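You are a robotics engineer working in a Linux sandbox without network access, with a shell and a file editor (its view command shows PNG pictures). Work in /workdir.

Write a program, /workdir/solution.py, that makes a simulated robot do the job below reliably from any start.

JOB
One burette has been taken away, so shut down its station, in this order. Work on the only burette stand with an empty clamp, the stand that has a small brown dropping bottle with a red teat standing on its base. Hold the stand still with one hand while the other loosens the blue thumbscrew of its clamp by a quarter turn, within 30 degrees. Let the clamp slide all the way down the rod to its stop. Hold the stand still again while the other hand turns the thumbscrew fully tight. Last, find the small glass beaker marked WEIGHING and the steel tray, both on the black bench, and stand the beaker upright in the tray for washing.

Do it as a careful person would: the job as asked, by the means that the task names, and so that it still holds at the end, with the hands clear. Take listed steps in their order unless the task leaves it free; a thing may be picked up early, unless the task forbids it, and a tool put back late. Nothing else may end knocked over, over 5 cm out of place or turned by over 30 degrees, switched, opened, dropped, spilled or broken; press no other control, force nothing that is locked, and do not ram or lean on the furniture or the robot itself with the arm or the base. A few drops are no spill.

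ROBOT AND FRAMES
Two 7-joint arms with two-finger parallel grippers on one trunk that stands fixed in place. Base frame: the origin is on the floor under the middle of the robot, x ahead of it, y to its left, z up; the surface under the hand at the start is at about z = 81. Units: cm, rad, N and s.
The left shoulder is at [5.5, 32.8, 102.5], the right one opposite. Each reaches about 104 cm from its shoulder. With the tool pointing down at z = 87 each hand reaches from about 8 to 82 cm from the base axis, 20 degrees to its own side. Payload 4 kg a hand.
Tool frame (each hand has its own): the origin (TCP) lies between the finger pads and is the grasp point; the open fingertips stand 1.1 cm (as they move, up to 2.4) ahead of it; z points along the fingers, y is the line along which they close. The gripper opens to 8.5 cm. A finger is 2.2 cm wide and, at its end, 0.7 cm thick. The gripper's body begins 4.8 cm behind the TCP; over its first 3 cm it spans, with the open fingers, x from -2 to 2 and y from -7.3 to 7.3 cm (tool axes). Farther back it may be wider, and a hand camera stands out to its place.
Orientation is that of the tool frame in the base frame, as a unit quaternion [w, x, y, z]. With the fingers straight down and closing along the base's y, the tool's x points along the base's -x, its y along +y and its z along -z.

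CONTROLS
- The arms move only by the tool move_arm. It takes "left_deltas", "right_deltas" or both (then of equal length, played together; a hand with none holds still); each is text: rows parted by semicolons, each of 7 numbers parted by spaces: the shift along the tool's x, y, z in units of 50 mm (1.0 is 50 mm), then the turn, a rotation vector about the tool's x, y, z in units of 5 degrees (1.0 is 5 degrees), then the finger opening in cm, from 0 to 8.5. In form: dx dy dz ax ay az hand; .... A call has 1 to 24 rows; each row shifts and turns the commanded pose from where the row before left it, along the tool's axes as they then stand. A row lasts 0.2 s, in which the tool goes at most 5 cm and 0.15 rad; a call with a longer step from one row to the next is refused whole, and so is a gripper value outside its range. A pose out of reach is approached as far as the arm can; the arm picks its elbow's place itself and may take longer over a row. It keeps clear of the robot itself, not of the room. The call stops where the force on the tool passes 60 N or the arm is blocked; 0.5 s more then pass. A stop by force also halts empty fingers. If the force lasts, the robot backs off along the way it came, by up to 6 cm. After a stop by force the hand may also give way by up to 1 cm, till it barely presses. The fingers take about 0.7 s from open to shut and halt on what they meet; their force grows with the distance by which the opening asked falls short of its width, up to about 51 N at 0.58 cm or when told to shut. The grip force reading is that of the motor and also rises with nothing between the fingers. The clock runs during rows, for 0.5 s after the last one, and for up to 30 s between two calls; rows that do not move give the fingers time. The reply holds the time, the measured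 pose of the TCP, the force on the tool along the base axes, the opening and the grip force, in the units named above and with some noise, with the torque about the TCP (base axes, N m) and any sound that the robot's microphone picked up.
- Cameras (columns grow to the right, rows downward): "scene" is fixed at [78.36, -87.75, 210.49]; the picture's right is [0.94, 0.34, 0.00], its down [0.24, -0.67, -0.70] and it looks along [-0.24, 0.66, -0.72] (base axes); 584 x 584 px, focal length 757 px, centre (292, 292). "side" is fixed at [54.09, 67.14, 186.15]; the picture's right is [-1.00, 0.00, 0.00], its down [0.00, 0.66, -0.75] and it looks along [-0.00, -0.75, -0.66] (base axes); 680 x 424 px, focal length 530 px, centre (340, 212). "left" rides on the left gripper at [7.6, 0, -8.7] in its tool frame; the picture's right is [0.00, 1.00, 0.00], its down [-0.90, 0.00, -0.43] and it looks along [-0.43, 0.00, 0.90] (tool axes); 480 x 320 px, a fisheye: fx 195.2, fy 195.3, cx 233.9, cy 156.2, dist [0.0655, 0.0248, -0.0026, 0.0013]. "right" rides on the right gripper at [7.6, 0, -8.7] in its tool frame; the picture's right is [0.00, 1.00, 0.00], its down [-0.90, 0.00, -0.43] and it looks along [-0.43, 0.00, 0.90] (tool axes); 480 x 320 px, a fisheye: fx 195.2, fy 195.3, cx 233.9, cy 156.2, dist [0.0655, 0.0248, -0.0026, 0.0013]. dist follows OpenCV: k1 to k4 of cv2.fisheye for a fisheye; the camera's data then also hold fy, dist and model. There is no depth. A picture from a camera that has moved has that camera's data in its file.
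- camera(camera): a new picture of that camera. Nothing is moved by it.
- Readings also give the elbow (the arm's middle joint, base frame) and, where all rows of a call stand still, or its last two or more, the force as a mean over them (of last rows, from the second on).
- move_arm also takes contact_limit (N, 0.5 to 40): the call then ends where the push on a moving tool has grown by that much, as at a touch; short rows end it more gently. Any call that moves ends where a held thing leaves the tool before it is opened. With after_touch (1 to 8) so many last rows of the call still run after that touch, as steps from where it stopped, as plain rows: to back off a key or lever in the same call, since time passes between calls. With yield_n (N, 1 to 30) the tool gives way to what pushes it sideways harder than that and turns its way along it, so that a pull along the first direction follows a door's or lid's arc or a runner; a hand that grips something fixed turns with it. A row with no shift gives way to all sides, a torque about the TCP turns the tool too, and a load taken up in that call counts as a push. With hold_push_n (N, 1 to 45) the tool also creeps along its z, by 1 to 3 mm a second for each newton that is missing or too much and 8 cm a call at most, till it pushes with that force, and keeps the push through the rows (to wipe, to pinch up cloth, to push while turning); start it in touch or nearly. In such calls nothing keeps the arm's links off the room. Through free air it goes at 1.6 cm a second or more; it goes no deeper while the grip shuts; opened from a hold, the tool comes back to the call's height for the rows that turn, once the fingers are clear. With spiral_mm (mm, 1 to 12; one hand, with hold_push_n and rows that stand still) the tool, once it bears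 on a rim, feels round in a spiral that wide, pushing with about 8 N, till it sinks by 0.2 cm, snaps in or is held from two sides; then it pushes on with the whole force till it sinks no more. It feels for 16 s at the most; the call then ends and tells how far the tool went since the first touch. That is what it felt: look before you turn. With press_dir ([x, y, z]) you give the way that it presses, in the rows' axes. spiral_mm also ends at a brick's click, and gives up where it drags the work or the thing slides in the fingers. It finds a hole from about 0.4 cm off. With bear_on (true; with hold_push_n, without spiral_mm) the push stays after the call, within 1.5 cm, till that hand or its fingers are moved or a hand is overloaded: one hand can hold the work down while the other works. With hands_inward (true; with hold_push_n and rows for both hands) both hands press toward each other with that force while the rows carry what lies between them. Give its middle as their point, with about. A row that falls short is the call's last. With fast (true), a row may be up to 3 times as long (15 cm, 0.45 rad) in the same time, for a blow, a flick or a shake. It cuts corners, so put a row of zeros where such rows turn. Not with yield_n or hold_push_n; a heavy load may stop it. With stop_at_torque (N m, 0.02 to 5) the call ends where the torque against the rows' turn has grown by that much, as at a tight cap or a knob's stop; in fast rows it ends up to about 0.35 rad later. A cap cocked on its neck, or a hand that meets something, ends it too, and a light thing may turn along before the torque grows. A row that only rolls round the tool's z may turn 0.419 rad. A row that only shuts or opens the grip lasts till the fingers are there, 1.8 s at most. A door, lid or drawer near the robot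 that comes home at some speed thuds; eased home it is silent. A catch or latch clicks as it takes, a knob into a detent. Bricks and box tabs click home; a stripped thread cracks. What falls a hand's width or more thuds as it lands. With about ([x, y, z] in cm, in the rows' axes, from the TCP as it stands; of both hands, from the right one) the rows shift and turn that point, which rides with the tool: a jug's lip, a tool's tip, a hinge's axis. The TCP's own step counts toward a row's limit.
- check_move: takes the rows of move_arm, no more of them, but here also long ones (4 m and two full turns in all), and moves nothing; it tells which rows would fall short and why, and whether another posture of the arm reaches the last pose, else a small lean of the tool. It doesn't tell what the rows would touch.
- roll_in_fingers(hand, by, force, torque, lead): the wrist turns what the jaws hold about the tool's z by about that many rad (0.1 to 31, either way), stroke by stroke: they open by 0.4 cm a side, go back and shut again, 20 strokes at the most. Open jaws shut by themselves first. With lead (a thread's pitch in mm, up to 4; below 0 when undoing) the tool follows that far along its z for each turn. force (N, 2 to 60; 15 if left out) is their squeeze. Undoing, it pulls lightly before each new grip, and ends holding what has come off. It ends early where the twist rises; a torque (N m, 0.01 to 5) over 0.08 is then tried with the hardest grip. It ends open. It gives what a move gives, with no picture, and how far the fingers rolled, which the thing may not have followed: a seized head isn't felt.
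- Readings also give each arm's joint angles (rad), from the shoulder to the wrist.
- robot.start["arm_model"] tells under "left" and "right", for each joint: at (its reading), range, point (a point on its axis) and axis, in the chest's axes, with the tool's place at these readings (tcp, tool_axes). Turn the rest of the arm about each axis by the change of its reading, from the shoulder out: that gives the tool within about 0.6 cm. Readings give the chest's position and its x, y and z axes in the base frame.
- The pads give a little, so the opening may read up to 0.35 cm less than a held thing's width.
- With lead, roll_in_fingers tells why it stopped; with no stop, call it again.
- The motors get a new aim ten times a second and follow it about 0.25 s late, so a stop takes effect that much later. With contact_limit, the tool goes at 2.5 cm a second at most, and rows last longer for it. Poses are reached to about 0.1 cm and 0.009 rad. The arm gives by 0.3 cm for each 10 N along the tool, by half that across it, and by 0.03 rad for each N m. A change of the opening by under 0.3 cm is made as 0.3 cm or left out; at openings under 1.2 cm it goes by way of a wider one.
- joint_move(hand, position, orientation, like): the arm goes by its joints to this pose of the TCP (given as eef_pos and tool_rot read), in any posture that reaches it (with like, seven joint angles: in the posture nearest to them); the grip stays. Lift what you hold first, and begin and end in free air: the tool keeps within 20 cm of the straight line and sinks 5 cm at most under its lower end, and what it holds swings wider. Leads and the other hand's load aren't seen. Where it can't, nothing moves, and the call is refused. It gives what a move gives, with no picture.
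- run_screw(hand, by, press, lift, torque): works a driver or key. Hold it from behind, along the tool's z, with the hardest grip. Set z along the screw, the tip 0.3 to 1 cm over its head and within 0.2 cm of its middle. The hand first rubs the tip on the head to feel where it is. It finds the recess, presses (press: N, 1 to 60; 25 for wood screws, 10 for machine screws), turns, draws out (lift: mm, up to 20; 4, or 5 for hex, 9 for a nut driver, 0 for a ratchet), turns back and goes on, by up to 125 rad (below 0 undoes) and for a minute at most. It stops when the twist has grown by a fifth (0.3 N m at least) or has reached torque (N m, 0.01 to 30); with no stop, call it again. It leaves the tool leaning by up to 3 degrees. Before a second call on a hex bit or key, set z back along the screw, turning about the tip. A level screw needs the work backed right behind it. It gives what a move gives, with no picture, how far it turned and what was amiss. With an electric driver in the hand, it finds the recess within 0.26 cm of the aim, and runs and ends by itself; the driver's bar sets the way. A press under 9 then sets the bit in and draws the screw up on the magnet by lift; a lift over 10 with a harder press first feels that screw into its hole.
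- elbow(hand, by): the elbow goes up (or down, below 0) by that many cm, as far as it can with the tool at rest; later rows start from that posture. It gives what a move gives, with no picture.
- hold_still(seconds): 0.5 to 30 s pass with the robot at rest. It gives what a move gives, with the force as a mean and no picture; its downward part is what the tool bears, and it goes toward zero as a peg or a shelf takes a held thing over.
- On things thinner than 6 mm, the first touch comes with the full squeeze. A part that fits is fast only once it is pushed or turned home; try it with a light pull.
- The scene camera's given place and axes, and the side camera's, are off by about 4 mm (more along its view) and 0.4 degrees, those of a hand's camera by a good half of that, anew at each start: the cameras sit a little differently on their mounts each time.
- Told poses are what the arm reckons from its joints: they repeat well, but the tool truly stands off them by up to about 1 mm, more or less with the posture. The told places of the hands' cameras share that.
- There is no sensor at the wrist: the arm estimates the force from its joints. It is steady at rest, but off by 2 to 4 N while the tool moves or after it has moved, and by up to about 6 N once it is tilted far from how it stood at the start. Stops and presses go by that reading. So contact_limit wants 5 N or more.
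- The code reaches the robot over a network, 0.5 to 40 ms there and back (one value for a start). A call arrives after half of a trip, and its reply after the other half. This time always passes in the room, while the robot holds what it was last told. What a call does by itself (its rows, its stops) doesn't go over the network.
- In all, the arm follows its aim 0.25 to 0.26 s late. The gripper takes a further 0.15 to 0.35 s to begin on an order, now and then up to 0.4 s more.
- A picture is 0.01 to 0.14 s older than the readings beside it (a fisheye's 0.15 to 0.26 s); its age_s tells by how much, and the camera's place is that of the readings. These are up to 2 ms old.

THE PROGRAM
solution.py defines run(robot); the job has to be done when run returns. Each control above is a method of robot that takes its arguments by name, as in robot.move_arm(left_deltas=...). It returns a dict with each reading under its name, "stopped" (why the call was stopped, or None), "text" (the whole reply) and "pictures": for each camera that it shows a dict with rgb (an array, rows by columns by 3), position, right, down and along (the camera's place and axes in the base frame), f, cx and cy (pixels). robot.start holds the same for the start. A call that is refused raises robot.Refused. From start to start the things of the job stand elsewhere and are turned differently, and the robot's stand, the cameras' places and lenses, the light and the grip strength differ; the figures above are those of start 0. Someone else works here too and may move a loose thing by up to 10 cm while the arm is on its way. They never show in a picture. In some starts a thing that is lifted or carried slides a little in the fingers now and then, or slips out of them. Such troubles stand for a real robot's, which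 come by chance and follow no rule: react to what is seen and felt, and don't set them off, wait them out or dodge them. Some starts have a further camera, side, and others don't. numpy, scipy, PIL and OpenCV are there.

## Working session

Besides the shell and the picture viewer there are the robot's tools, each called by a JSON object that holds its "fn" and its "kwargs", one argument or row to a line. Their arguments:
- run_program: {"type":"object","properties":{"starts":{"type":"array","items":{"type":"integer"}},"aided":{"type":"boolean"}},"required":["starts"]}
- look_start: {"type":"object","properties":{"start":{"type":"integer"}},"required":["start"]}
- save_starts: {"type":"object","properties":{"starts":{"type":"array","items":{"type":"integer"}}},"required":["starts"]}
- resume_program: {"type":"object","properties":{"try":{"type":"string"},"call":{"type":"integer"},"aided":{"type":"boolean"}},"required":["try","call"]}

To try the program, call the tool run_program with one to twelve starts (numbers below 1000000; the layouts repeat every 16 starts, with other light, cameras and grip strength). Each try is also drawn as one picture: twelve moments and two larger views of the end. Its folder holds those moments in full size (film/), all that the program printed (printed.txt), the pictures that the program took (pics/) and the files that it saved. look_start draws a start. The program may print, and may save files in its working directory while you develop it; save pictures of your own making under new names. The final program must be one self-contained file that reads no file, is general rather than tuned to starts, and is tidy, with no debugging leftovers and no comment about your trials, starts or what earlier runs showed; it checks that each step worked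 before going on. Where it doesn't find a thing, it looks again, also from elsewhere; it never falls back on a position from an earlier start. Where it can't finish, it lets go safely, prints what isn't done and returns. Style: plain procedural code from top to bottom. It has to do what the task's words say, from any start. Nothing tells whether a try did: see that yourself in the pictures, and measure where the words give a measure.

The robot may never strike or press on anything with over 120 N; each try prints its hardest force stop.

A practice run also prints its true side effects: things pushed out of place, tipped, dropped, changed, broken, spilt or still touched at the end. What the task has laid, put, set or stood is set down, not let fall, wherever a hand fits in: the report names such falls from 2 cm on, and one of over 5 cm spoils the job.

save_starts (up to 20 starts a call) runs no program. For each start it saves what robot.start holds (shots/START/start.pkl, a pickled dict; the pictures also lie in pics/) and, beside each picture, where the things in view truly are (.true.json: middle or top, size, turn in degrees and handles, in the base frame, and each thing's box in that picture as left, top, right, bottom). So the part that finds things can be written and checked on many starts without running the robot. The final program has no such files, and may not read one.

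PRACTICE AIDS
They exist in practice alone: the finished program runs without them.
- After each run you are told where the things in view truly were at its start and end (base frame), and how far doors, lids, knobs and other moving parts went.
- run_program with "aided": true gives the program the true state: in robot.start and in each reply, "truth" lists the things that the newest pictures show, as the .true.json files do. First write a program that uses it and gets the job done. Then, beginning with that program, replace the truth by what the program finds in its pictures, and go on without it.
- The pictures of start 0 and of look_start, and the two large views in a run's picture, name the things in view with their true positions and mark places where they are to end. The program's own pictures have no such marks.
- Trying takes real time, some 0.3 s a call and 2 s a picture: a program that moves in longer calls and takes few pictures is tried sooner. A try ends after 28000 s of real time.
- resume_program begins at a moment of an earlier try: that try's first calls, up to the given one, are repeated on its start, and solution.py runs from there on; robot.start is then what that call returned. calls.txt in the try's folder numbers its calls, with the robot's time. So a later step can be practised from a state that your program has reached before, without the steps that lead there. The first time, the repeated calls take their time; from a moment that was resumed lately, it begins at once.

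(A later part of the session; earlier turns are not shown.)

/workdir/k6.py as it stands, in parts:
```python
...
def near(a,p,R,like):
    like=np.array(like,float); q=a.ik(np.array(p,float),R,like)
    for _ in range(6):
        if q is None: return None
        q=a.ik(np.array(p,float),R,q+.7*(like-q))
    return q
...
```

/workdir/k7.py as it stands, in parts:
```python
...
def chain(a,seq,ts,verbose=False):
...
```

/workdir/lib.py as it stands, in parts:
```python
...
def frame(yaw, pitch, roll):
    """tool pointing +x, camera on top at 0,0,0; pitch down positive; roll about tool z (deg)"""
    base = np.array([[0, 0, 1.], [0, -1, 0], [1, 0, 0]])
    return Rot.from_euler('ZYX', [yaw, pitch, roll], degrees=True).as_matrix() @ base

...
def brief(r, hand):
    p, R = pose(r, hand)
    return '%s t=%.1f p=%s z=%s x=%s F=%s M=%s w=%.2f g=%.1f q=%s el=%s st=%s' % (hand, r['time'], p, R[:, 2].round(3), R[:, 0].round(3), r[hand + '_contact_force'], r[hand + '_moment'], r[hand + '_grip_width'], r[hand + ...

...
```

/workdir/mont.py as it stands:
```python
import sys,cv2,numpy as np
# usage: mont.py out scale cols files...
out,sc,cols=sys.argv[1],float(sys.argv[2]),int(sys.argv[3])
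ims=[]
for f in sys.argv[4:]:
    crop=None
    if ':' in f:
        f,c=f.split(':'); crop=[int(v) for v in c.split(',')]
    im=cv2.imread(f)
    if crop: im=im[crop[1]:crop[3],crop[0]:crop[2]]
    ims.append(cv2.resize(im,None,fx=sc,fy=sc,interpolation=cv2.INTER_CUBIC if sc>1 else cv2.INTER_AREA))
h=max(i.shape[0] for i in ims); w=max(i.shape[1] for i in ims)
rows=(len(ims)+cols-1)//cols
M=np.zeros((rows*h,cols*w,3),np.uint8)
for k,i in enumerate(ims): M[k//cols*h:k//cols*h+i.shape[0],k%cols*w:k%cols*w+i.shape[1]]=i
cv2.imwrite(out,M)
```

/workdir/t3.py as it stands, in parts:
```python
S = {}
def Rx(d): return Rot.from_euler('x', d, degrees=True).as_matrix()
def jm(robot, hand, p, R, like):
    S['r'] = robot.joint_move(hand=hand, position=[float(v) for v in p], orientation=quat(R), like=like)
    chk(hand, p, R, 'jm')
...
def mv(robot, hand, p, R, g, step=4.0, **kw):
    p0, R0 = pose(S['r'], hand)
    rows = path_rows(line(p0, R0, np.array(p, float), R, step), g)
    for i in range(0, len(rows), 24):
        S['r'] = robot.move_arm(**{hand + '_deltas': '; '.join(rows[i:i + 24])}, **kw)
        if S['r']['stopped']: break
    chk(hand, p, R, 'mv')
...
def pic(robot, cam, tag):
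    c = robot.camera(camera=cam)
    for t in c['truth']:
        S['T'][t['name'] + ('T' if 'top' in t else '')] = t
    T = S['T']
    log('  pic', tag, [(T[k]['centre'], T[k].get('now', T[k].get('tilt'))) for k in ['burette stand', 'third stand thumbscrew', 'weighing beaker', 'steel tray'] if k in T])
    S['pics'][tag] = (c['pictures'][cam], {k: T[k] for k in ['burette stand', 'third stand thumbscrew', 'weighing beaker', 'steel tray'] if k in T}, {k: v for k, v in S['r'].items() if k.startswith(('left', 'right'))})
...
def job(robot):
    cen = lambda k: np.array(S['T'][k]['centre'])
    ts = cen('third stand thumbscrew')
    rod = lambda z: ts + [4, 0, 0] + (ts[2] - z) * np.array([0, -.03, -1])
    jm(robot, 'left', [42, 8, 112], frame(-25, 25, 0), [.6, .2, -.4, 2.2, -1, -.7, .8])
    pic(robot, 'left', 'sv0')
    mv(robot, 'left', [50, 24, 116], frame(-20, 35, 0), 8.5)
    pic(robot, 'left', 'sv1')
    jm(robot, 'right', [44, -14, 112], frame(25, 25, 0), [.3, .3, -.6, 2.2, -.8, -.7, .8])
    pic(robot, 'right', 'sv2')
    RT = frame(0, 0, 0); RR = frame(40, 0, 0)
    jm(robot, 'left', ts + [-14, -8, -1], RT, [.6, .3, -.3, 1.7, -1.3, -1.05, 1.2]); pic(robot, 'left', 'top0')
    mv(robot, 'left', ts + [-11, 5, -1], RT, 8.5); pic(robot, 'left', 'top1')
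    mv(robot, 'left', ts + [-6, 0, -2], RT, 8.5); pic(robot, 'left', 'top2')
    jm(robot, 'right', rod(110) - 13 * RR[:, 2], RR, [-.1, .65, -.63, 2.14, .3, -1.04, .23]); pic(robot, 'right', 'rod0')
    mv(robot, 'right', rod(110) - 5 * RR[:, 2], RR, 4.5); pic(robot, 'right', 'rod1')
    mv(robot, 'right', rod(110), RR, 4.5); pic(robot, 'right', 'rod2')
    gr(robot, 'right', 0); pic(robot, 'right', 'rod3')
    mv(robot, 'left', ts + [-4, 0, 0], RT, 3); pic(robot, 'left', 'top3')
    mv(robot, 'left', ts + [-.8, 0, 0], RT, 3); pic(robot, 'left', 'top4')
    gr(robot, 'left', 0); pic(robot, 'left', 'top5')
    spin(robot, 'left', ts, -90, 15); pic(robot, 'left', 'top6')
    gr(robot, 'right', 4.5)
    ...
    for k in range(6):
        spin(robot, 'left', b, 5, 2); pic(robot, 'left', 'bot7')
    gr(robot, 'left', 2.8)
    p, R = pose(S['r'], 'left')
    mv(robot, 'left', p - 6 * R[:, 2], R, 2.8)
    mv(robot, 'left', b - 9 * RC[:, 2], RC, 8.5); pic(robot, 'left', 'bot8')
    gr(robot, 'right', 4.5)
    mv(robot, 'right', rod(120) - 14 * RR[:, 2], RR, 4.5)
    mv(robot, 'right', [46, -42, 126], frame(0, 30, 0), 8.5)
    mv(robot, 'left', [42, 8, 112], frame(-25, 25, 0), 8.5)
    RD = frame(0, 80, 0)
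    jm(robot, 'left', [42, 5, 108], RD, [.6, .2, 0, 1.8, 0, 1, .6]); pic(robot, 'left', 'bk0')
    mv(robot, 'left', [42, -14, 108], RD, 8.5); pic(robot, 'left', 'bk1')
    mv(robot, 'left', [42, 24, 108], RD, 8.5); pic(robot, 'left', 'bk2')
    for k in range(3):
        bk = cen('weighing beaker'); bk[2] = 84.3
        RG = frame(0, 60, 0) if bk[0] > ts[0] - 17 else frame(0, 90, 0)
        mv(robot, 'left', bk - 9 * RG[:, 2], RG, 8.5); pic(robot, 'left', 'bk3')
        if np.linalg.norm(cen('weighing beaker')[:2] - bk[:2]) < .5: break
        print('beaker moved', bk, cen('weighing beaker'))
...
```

```bash
cd /workdir; cat runs/005_start0/log.txt | sed -e "s/z=\[.*\] F=/F=/" | cut -c1-230; cat runs/005_start0/printed.txt | head -3; P=runs/005_start0/pics; python3 mont.py v/m.png 1.2 3 $(ls $P/*.png | grep -v 000)
```

```text
jm err 0.05 0.005 left t=11.1 p=[ 42.03   8.   112.04] F=[1.3, -2.3, 3.6] M=[0.38, 0.11, 0.09] w=8.51 g=0.0 q=[ 0.43 -0.21 -0.35  2.4  -1.08 -0.3   0.84] el=[-2.0, 37.3, 143.59] st=None
  pic sv0 [([73.2, 5.6, 111.9], 0), ([68.0, 7.6, 134.4], 0.0), ([53.6, 3.7, 84.0], 0), ([42.0, -20.0, 83.1], 0)]
mv err 0.05 0.008 left t=12.8 p=[ 49.98  24.02 116.04] F=[0.5, -2.7, 2.6] M=[0.31, 0.09, 0.24] w=8.51 g=0.1 q=[-0.18 -0.24 -0.14  2.12 -0.82  0.45  0.97] el=[-3.91, 31.77, 143.41] st=None
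  pic sv1 [([73.2, 5.6, 111.9], 0), ([68.0, 7.6, 134.4], 0.0), ([53.6, 3.7, 84.0], 0), ([42.0, -20.0, 83.1], 0)]
jm err 0.08 0.008 right t=21.7 p=[ 43.99 -14.05 112.06] F=[1.3, -0.7, -1.9] M=[0.28, -0.1, 0.27] w=8.51 g=0.1 q=[ 0.45 -0.28 -0.04  2.44 -0.27 -0.16  0.23] el=[-4.11, -38.48, 143.01] st=None
  pic sv2 [([73.2, 5.6, 111.9], 0), ([68.0, 7.6, 134.4], 0.0), ([53.6, 3.7, 84.0], 0), ([42.0, -20.0, 83.1], 0)]
Traceback (most recent call last):
```

View /workdir/v/m.png

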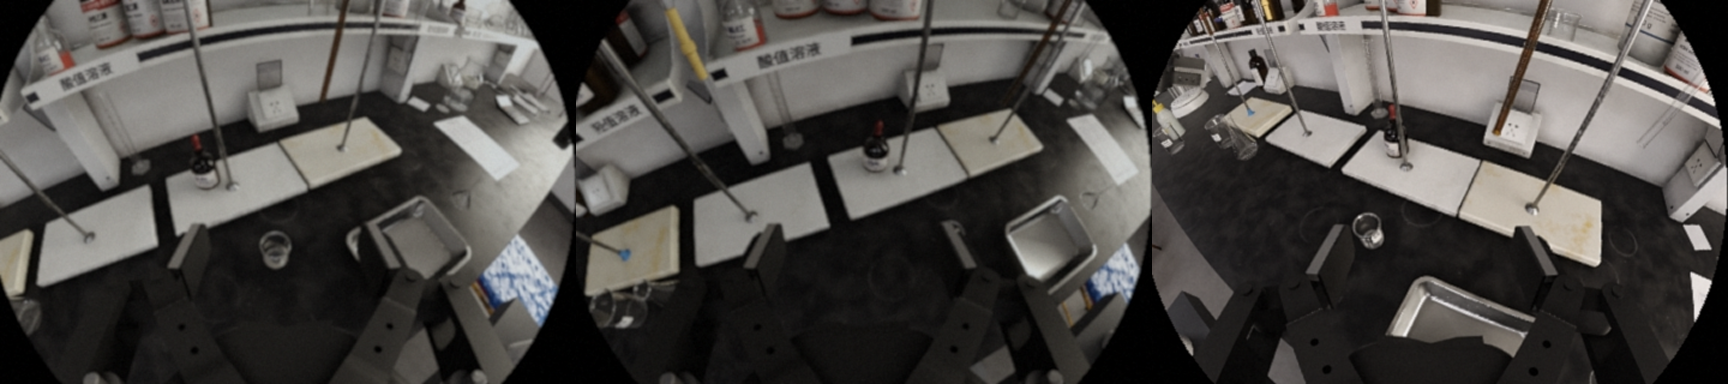

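```bash
cd /workdir; cat > k9.py <<'E'
from k7 import *
q0=np.array([-0.18,-0.24,-0.14,2.12,-0.82,0.45,0.97]); q1=near(L,[54,-.4,133.4],frame(0,0,0),[.6,.3,-.3,1.7,-1.3,-1.05,1.2]); print(q1)
for t in np.linspace(0,1,6):
    p,R,P,A=L.fk(q0+(q1-q0)*t); print(p,P[5],P[3])
print(Rr.fk([0.45,-0.28,-0.04,2.44,-0.27,-0.16,0.23])[2][3:])
E
python3 k9.py; cat > t4.py <<'E'
def run(robot):
    S['r'] = robot.start
    ts=np.array([68,7.6,134.4]); RT=frame(0,0,0)
    from itertools import product
    for d in ([-14,-8,-1],[-12,-4,-1],[-11,0,-1]):
        try:
            jm(robot, 'left', ts + d, RT, [.6, .3, -.3, 1.7, -1.3, -1.05, 1.2]); print(d,'ok',brief(S['r'],'left')); break
        except robot.Refused as e: print(d,e)
    for y in (4,0,-4,-8,-12):
        mv(robot,'left',[54,y,133.4],RT,8.5); print(brief(S['r'],'left'),[l for l in S['r']['text'].split('\n') if 'row' in l])
E
cat lib.py t3.py t4.py > solution.py
```

```text
[ 0.77  0.21 -0.4   1.71 -1.35 -1.21  1.21]
[ 50.    24.48 116.11] [ 25.9   32.71 133.69] [ -4.01  31.73 143.33]
[ 56.2   19.14 122.34] [ 28.79  27.33 134.16] [ -0.37  33.61 144.07]
[ 59.51  13.29 127.88] [ 30.19  20.85 134.33] [  3.54  34.06 144.48]
[ 60.07   7.81 131.82] [ 29.79  13.72 134.24] [  7.27  33.09 144.54]
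[ 58.18   3.18 133.65] [ 27.41   6.46 133.91] [ 10.42  30.8  144.27]
[ 54.    -0.39 133.39] [ 23.05  -0.38 133.37] [ 12.61  27.42 143.67]
[[ -4.24 -38.55 142.91]
 [ 10.81 -29.97 131.32]
 [ 18.62 -25.88 125.44]
 [ 32.38 -19.44 118.4 ]]
```

{"fn": "resume_program", "kwargs": {
  "try": "runs/005_start0",
  "call": 6
}}

```text
start 0: the program ran to its end; ended at 32 s after 7 calls; force stops 0; side effects: none; picture: runs/006_start0/film.png
truly, at the start (base frame, cm): burette stand middle [73.2, 5.6, 111.9], turned -90.0 degrees; third stand thumbscrew middle [68.0, 7.6, 134.4], turned to 0.0 degrees (shut 0.0, open 180.0); third stand burette clamp middle [71.5, 6.8, 134.4], slid to -0.0 (shut 0.0, open 43.0); weighing beaker middle [53.6, 3.7, 84.0], turned -66.0 degrees; steel tray top [42.0, -20.0, 81.3], turned -90.0 degrees; alkali burette pinch bead middle [69.0, 32.6, 120.5], slid to -0.0 (shut 0.0, open 0.2); small glass funnel middle [45.0, -45.0, 86.1], turned -90.0 degrees; steel tray middle [42.0, -20.0, 83.1], turned -90.0 degrees; acid burette stopcock middle [66.6, 51.2, 119.9], turned to 0.0 degrees (shut 0.0, open 90.0); fourth stand thumbscrew middle [68.0, -26.6, 134.1], turned to -0.0 degrees (shut 0.0, open 180.0); upturned acid burette clamp lever middle [68.9, -35.0, 134.4], turned to -0.5 degrees (shut 0.0, open 35.0); alkali burette clamp lever middle [68.9, 34.2, 136.7], turned to -0.5 degrees (shut 0.0, open 35.0); second stand thumbscrew middle [68.0, 41.3, 136.7], turned to 0.0 degrees (shut 0.0, open 180.0); amber alkali burette clamp lever middle [68.9, -18.7, 133.9], turned to -0.5 degrees (shut 0.0, open 35.0); fourth stand burette clamp middle [71.5, -26.7, 134.1], slid to 0.0 (shut 0.0, open 42.0); acid burette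 clamp lever middle [68.9, 48.8, 136.6], turned to -0.6 degrees (shut 0.0, open 35.0)
truly, at the end (base frame, cm): burette stand middle [73.2, 5.6, 111.9], turned -90.0 degrees; third stand thumbscrew middle [68.0, 7.6, 134.4], turned to 0.0 degrees (shut 0.0, open 180.0); third stand burette clamp middle [71.5, 6.8, 134.4], slid to -0.0 (shut 0.0, open 43.0); weighing beaker middle [53.6, 3.7, 84.0], turned -66.0 degrees; steel tray top [42.0, -20.0, 81.3], turned -90.0 degrees; amber alkali burette clamp lever middle [68.9, -18.7, 133.9], turned to -0.5 degrees (shut 0.0, open 35.0); amber alkali burette middle [69.0, -17.9, 139.9], turned 89.0 degrees; upturned alkali burette clamp lever middle [69.0, -1.3, 134.4], turned to -12.0 degrees (shut 0.0, open 35.0); fourth stand thumbscrew middle [68.0, -26.6, 134.1], turned to -0.0 degrees (shut 0.0, open 180.0); fourth stand burette clamp middle [71.5, -26.7, 134.1], slid to 0.0 (shut 0.0, open 42.0); upturned acid burette clamp lever middle [68.9, -35.0, 134.4], turned to -0.5 degrees (shut 0.0, open 35.0); third stand free clamp lever middle [69.0, 13.1, 134.4], turned to -12.0 degrees (shut 0.0, open 35.0); steel tray middle [42.0, -20.0, 83.1], turned -90.0 degrees; volumetric flask middle [81.0, -18.9, 146.5], turned -149.0 degrees; volumetric flask middle [82.4, -8.1, 149.1], turned -117.0 degrees; upturned acid burette middle [69.0, -38.7, 147.0], turned 91.0 degrees
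truly, parts that move: third stand thumbscrew turns from 0 (shut) to 180 (open) degrees: 0 at the start, 0 to 0 on the way, 0 at the end; third stand burette clamp slides from 0 (shut) to 430 (open) mm: -0 at the start, -0 to -0 on the way, -0 at the end; alkali burette pinch bead slides from 0 (shut) to 2 (open) mm: -0 at the start, -0 to -0 on the way, -0 at the end; acid burette stopcock turns from 0 (shut) to 90 (open) degrees: 0 at the start, 0 to 0 on the way, 0 at the end; fourth stand thumbscrew turns from 0 (shut) to 180 (open) degrees: -0 at the start, -0 to -0 on the way, -0 at the end; upturned acid burette clamp lever turns from 0 (shut) to 35 (open) degrees: -0.5 at the start, -0.5 to -0.5 on the way, -0.5 at the end; alkali burette clamp lever turns from 0 (shut) to 35 (open) degrees: -0.5 at the start, -0.5 to -0.5 on the way, -0.5 at the end; second stand thumbscrew turns from 0 (shut) to 180 (open) degrees: 0 at the start, 0 to 0 on the way, 0 at the end
[-14, -8, -1] it found no way there; nothing moved
[-12, -4, -1] ok left t=26.9 p=[ 56.01   3.56 133.4 ] z=[ 1.    -0.001 -0.001] x=[ 0.001 -0.001  1.   ] F=[-2.3, -3.5, 1.9] M=[0.13, 0.12, 0.66] w=8.51 g=0.1 q=[ 0.64  0.15 -0.41  1.78 -1.32 -1.1   1.18] el=[11.29, 29.79, 144.09] st=None
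left t=27.6 p=[ 53.93   4.08 133.42] z=[ 1.    -0.003  0.   ] x=[-0.  0.  1.] F=[-0.2, -2.7, 0.4] M=[0.15, -0.06, 0.45] w=8.51 g=0.0 q=[ 0.65  0.12 -0.43  1.82 -1.34 -1.12  1.18] el=[10.0, 30.68, 144.3] st=None []
left t=28.5 p=[ 5.401e+01 -4.000e-02  1.334e+02] z=[ 1.     0.001 -0.003] x=[ 0.003 -0.001  1.   ] F=[-1.3, -3.0, 1.5] M=[0.07, 0.22, 0.5] w=8.51 g=0.1 q=[ 0.72  0.21 -0.45  1.72 -1.35 -1.22  1.22] el=[12.79, 27.78, 143.71] st=None []
left t=29.3 p=[ 54.02  -3.98 133.45] z=[ 1.     0.006 -0.   ] x=[-0.  0.  1.] F=[-2.1, -3.6, 1.1] M=[-0.01, 0.09, 0.61] w=8.51 g=0.0 q=[ 0.79  0.3  -0.46  1.61 -1.34 -1.3   1.25] el=[15.0, 24.81, 142.8] st=None []
left t=30.9 p=[ 54.04  -8.03 133.44] z=[ 1.    -0.003  0.   ] x=[-0.  0.  1.] F=[-2.0, -2.8, 1.8] M=[0.13, 0.15, 0.46] w=8.51 g=0.1 q=[ 0.85  0.38 -0.47  1.5  -1.33 -1.34  1.29] el=[16.59, 21.81, 141.61] st=None []
left t=31.8 p=[ 54.   -11.94 133.33] z=[1. 0. 0.] x=[0. 0. 1.] F=[-1.2, -2.4, 1.4] M=[0.03, 0.01, 0.46] w=8.51 g=0.0 q=[ 0.92  0.47 -0.46  1.37 -1.32 -1.38  1.34] el=[17.9, 18.4, 140.11] st=None []
```

```bash
cd /workdir
cat > k10.py <<'E'
from k7 import *
A=lambda *v: np.array(v,float)
def fullL(ts,ready,bk=None):
    b=ts+[0,-1.3,-43]; RT=frame(0,0,0);RB=frame(30,15,0); RL=Rx(-90)@RB; RC=frame(10,25,0); RD=frame(0,80,0)
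    return [('ready',*ready),('sv',A(50,4,110),frame(10,20,0)),('top0',ts+[-14,-8,-1],RT),('top1',ts+[-11,4,-1],RT),('top2',ts+[-5,0,-1],RT),('grip',ts+[-.8,0,0],RT),('turn',ts,-90),('back',ts+[-9,0,0],Rx(-90)@RT),
      ('bot1',*at(b,RC,11)),('bot2',*at(b,RL,9)),('gripb',*at(b,RL,1)),('turnb',b,95),('backb',*at(b,Rx(5)@RB,7)),('chk',*at(b,RC,9)),
      ('w',A(47,3,108),frame(-35,25,0)),('w2',A(44,5,108),frame(-35,80,0)),('bk0',A(42,5,108),RD),('bk1',A(42,-14,108),RD),('bk2',A(42,24,108),RD)]
def fullR(ts,ready):
    rod=lambda z: ts+[4,0,0]+(ts[2]-z)*np.array([0,-.03,-1]); R=frame(40,0,0)
    return [('ready',*ready),('pre',*at(rod(110),R,13)),('hold',*at(rod(110),R,0)),('back',*at(rod(110),R,17)),('pre2',*at(rod(120),R,17)),('hold2',*at(rod(120),R,0)),('back2',*at(rod(120),R,14)),('park',A(46,-44,128),frame(0,30,0))]
if __name__=='__main__':
  for a,f,rs in [(L,fullL,[(A(42,8,112),frame(-25,25,0),[.6,.2,-.4,2.2,-1,-.7,.8]),(A(46,12,112),frame(-10,20,0),[.8,0,-.1,2.2,-1.2,-.7,1])]),(Rr,fullR,[(A(44,-14,112),frame(25,25,0),[.3,.3,-.6,2.2,-.8,-.7,.8]),(A(46,-14,110),frame(10,20,0),[.6,0,-.1,2.3,-1,-.6,.9])])]:
    for ready in rs:
        o=[chain(a,f(A(x,y,134.4),ready),A(x,y,134.4)) for x in(63,68,73) for y in (7.6,12.6,17.6)]
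        print([c[0] if type(c)!=str else c for c in o],o[0][1])
    ts=A(68,12.6,134.4); chain(a,f(ts,rs[0]),ts,True)
E
python3 k10.py | sed 's/np.float64//g'
```

```text
[(0.13, 'ready:j4'), (0.12, 'bot2:j4'), (0.06, 'bot2:j4'), (0.13, 'ready:j4'), (0.13, 'ready:j4'), (0.13, 'ready:j4'), (0.13, 'ready:j4'), (0.13, 'ready:j4'), (0.13, 'ready:j4')] ['ready dx12 z108']
[(0.12, 'ready:j4'), (0.11, 'bot2:j4'), (0.06, 'bot2:j4'), (0.12, 'ready:j4'), (0.12, 'ready:j4'), (0.12, 'ready:j4'), (0.12, 'ready:j4'), (0.12, 'ready:j4'), (0.12, 'ready:j4')] ['ready dx9 z111']
   ready [ 0.45 -0.21 -0.34  2.4  -1.1  -0.32  0.86] el [ -2.  37. 144.] wr [ 17.  20. 125.] 0.13
   sv [ 0.69  0.42 -0.6   1.96 -1.57 -1.39  0.87] el [ 19.  23. 141.] wr [ 21.  -1. 121.] 0.13
   top0 [ 0.53  0.12 -0.56  1.83 -1.33 -1.14  1.18] el [ 10.  31. 144.] wr [ 23.   5. 133.] 0.57
   top1 [ 0.29 -0.08 -0.35  2.   -1.16 -0.72  1.01] el [  3.  35. 144.] wr [ 26.  17. 133.] 0.53
   top2 [ 0.32  0.1  -0.38  1.83 -1.14 -0.78  1.05] el [ 10.  32. 144.] wr [ 32.  13. 133.] 0.53
   grip [ 0.3   0.17 -0.35  1.72 -1.13 -0.72  1.09] el [ 13.  31. 144.] wr [ 36.  13. 134.] 0.70
   turn [ 0.19  0.19 -0.47  1.71 -1.13 -0.75 -0.47] el [ 14.  32. 144.] wr [ 36.  13. 134.] 0.81
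   back [ 0.23  0.02 -0.52  1.88 -1.23 -0.81 -0.46] el [  7.  33. 145.] wr [ 28.  13. 134.] 0.65
   bot1 [ 0.55  0.65 -0.42  2.08 -1.25 -1.18  0.57] el [ 28.  20. 136.] wr [ 31.   5. 109.] 0.41
   bot2 [-0.25  0.67 -0.87  2.27 -0.53 -0.86 -0.99] el [ 31.  40. 136.] wr [ 35.  22. 111.] 0.26
   gripb [-0.18  0.84 -0.8   2.07 -0.48 -0.84 -0.92] el [ 36.  39. 131.] wr [ 41.  20. 107.] 0.26
   turnb [ 0.7   1.02 -0.2   1.59 -1.41 -1.41  0.65] el [ 34.  10. 125.] wr [41. -5. 98.] 0.46
   backb [ 0.79  0.98 -0.24  1.63 -1.49 -1.5   0.64] el [ 31.   9. 126.] wr [ 36.  -8. 100.] 0.54
   chk [ 0.57  0.66 -0.34  2.05 -1.21 -1.12  0.55] el [ 28.  20. 136.] wr [ 32.   5. 108.] 0.48
   w [ 0.11  0.07 -0.56  2.35 -0.18 -0.41  0.17] el [  9.  33. 144.] wr [ 24.  19. 121.] 0.17
   w2 [ 0.21  0.31 -0.59  1.45  0.21  1.26 -0.2 ] el [ 18.  31. 143.] wr [ 40.   8. 138.] 0.18
   bk0 [ 0.39  0.29 -0.47  1.46  0.27  1.31 -0.89] el [ 17.  29. 143.] wr [ 37.   5. 138.] 0.73
   bk1 [ 0.81  0.67 -0.44  0.87  0.43  1.58 -1.14] el [ 24.  15. 136.] wr [ 37. -14. 138.] 0.46
   bk2 [-0.04  0.04 -0.33  1.73  0.07  1.21 -0.31] el [  7.  34. 145.] wr [ 37.  24. 138.] 0.46
[(0.04, 'pre:j4'), (0.06, 'pre:j4'), (0.07, 'pre:j4'), (0.07, 'pre:j4'), (0.08, 'pre:j4'), (0.08, 'pre:j4'), (0.08, 'pre:j4'), (0.08, 'pre:j4'), (0.08, 'pre:j4')] ['ready dx13 z108']
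[(0.02, 'pre:j4'), (0.04, 'pre:j4'), (0.04, 'pre:j4'), (0.04, 'pre:j4'), (0.04, 'pre:j4'), (0.04, 'pre:j4'), (0.04, 'pre:j4'), (0.04, 'pre:j4'), (0.04, 'pre:j4')] ['ready dx9 z109']
   ready [ 0.42 -0.27 -0.06  2.45 -0.2  -0.17  0.16] el [ -4. -38. 143.] wr [ 19. -26. 125.] 0.08
   pre [ 0.55  0.56  0.11  2.12  0.26 -1.14 -0.17] el [ 25. -22. 138.] wr [ 38. -16. 110.] 0.08
   hold [ 0.59  0.74  0.1   1.68  0.23 -0.87 -0.22] el [ 30. -18. 134.] wr [ 48.  -8. 110.] 0.41
   back [ 0.53  0.51  0.11  2.25  0.29 -1.21 -0.16] el [ 24. -23. 139.] wr [ 35. -19. 110.] 0.28
   pre2 [ 0.54  0.27  0.1   2.13  0.35 -0.86 -0.26] el [ 16. -28. 143.] wr [ 35. -19. 120.] 0.28
   hold2 [ 0.59  0.58  0.09  1.58  0.31 -0.62 -0.3 ] el [ 26. -21. 138.] wr [ 48.  -8. 120.] 0.40
   back2 [ 0.55  0.32  0.1   2.04  0.33 -0.83 -0.26] el [ 18. -26. 142.] wr [ 38. -17. 120.] 0.49
   park [ 0.93 -0.69  0.61  1.89  0.77  0.84 -0.43] el [ -9. -54. 135.] wr [ 19. -44. 143.] 0.34
```

```bash
cd /workdir; python3 - <<'E'
s=open('t3.py').read()
s=s.replace("""    mv(robot, 'left', [50, 24, 116], frame(-20, 35, 0), 8.5)
    pic(robot, 'left', 'sv1')
    jm(robot, 'right', [44, -14, 112], frame(25, 25, 0), [.3, .3, -.6, 2.2, -.8, -.7, .8])
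    pic(robot, 'right', 'sv2')
""","""    jm(robot, 'right', [45, -16, 116], frame(20, 28, 0), [.3, .3, -.6, 2.2, -.8, -.7, .8])
    pic(robot, 'right', 'sv2')
    mv(robot, 'left', [52, 10, 108], frame(5, 20, 0), 8.5)
    pic(robot, 'left', 'sv1')
""")
s=s.replace("jm(robot, 'left', ts + [-14, -8, -1], RT, [.6, .3, -.3, 1.7, -1.3, -1.05, 1.2])","mv(robot, 'left', ts + [-14, -8, -1], RT, 8.5)")
s=s.replace("ts + [-11, 5, -1]","ts + [-11, 4, -1]")
s=s.replace("jm(robot, 'right', rod(110) - 13 * RR[:, 2], RR, [-.1, .65, -.63, 2.14, .3, -1.04, .23])","mv(robot, 'right', rod(110) - 13 * RR[:, 2], RR, 8.5)")
s=s.replace("[46, -42, 126]","[46, -44, 128]")
s=s.replace("""    mv(robot, 'left', [42, 8, 112], frame(-25, 25, 0), 8.5)
    RD""","""    mv(robot, 'left', [47, 3, 108], frame(-35, 25, 0), 8.5)
    mv(robot, 'left', [44, 5, 108], frame(-35, 80, 0), 8.5)
    RD""")
s=s.replace("jm(robot, 'left', [42, 5, 108], RD, [.6, .2, 0, 1.8, 0, 1, .6])","mv(robot, 'left', [42, 5, 108], RD, 8.5)")
open('t3.py','w').write(s)
E
cat lib.py t3.py > solution.py
```

```text
(no output)
```

{"fn": "run_program", "kwargs": {
  "starts": [0],
  "aided": true
}}

```text
start 0: the program ran to its end; ended at 118 s after 96 calls; force stops 0; side effects: none; picture: runs/007_start0/film.png
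truly, at the start (base frame, cm): burette stand middle [73.2, 5.6, 111.9], turned -90.0 degrees; third stand thumbscrew middle [68.0, 7.6, 134.4], turned to 0.0 degrees (shut 0.0, open 180.0); third stand burette clamp middle [71.5, 6.8, 134.4], slid to -0.0 (shut 0.0, open 43.0); weighing beaker middle [53.6, 3.7, 84.0], turned -66.0 degrees; steel tray top [42.0, -20.0, 81.3], turned -90.0 degrees; alkali burette pinch bead middle [69.0, 32.6, 120.5], slid to -0.0 (shut 0.0, open 0.2); small glass funnel middle [45.0, -45.0, 86.1], turned -90.0 degrees; steel tray middle [42.0, -20.0, 83.1], turned -90.0 degrees; acid burette stopcock middle [66.6, 51.2, 119.9], turned to 0.0 degrees (shut 0.0, open 90.0); fourth stand thumbscrew middle [68.0, -26.6, 134.1], turned to -0.0 degrees (shut 0.0, open 180.0); upturned acid burette clamp lever middle [68.9, -35.0, 134.4], turned to -0.5 degrees (shut 0.0, open 35.0); alkali burette clamp lever middle [68.9, 34.2, 136.7], turned to -0.5 degrees (shut 0.0, open 35.0); second stand thumbscrew middle [68.0, 41.3, 136.7], turned to 0.0 degrees (shut 0.0, open 180.0); amber alkali burette clamp lever middle [68.9, -18.7, 133.9], turned to -0.5 degrees (shut 0.0, open 35.0); fourth stand burette clamp middle [71.5, -26.7, 134.1], slid to 0.0 (shut 0.0, open 42.0); acid burette clamp lever middle [68.9, 48.8, 136.6], turned to -0.6 degrees (shut 0.0, open 35.0)
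truly, at the end (base frame, cm): burette stand middle [73.1, 5.6, 111.9], turned -90.0 degrees; third stand thumbscrew middle [67.9, 6.2, 91.4], turned to 0.0 degrees (shut 0.0, open 180.0); third stand burette clamp middle [71.5, 5.4, 91.4], slid to 43.0 (shut 0.0, open 43.0); weighing beaker middle [42.0, -19.9, 84.4], turned -112.0 degrees; steel tray top [42.0, -20.0, 81.3], turned -90.0 degrees; steel tray middle [42.0, -20.0, 83.1], turned -90.0 degrees; upturned acid burette clamp lever middle [68.9, -35.0, 134.4], turned to -0.5 degrees (shut 0.0, open 35.0); fourth stand thumbscrew middle [68.0, -26.6, 134.1], turned to -0.0 degrees (shut 0.0, open 180.0); upturned acid burette middle [69.0, -38.7, 147.0], turned 91.0 degrees; fourth stand burette clamp middle [71.5, -26.7, 134.1], slid to 0.0 (shut 0.0, open 42.0); small glass funnel middle [45.0, -45.0, 86.1], turned -90.0 degrees; upturned alkali burette clamp lever middle [68.9, -2.7, 91.4], turned to -12.0 degrees (shut 0.0, open 35.0); amber alkali burette clamp lever middle [68.9, -18.7, 133.9], turned to -0.5 degrees (shut 0.0, open 35.0); amber alkali burette middle [69.0, -17.9, 139.9], turned 89.0 degrees; beaker middle [80.3, -45.8, 116.7], turned -122.0 degrees; burette stand middle [73.2, -24.7, 111.7], turned -90.0 degrees
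truly, parts that move: third stand thumbscrew turns from 0 (shut) to 180 (open) degrees: 0 at the start, 0 to 89.9 on the way, 0 at the end; third stand burette clamp slides from 0 (shut) to 430 (open) mm: -0 at the start, -0 to 430 on the way, 430 at the end; alkali burette pinch bead slides from 0 (shut) to 2 (open) mm: -0 at the start, -0 to -0 on the way, -0 at the end; acid burette stopcock turns from 0 (shut) to 90 (open) degrees: 0 at the start, 0 to 0 on the way, 0 at the end; fourth stand thumbscrew turns from 0 (shut) to 180 (open) degrees: -0 at the start, -0 to -0 on the way, -0 at the end; upturned acid burette clamp lever turns from 0 (shut) to 35 (open) degrees: -0.5 at the start, -0.5 to -0.5 on the way, -0.5 at the end; alkali burette clamp lever turns from 0 (shut) to 35 (open) degrees: -0.5 at the start, -0.5 to -0.5 on the way, -0.5 at the end; second stand thumbscrew turns from 0 (shut) to 180 (open) degrees: 0 at the start, 0 to 0 on the way, 0 at the end
SHORT mv left [ 42.  -20.   84.1] 0.6061352984276781 0.0021503998785671603 stopped in row 11 (left hand): the force on the tool changed by as much as was asked; the commanded pose now lies on the row's line, as far along as the tool got
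```

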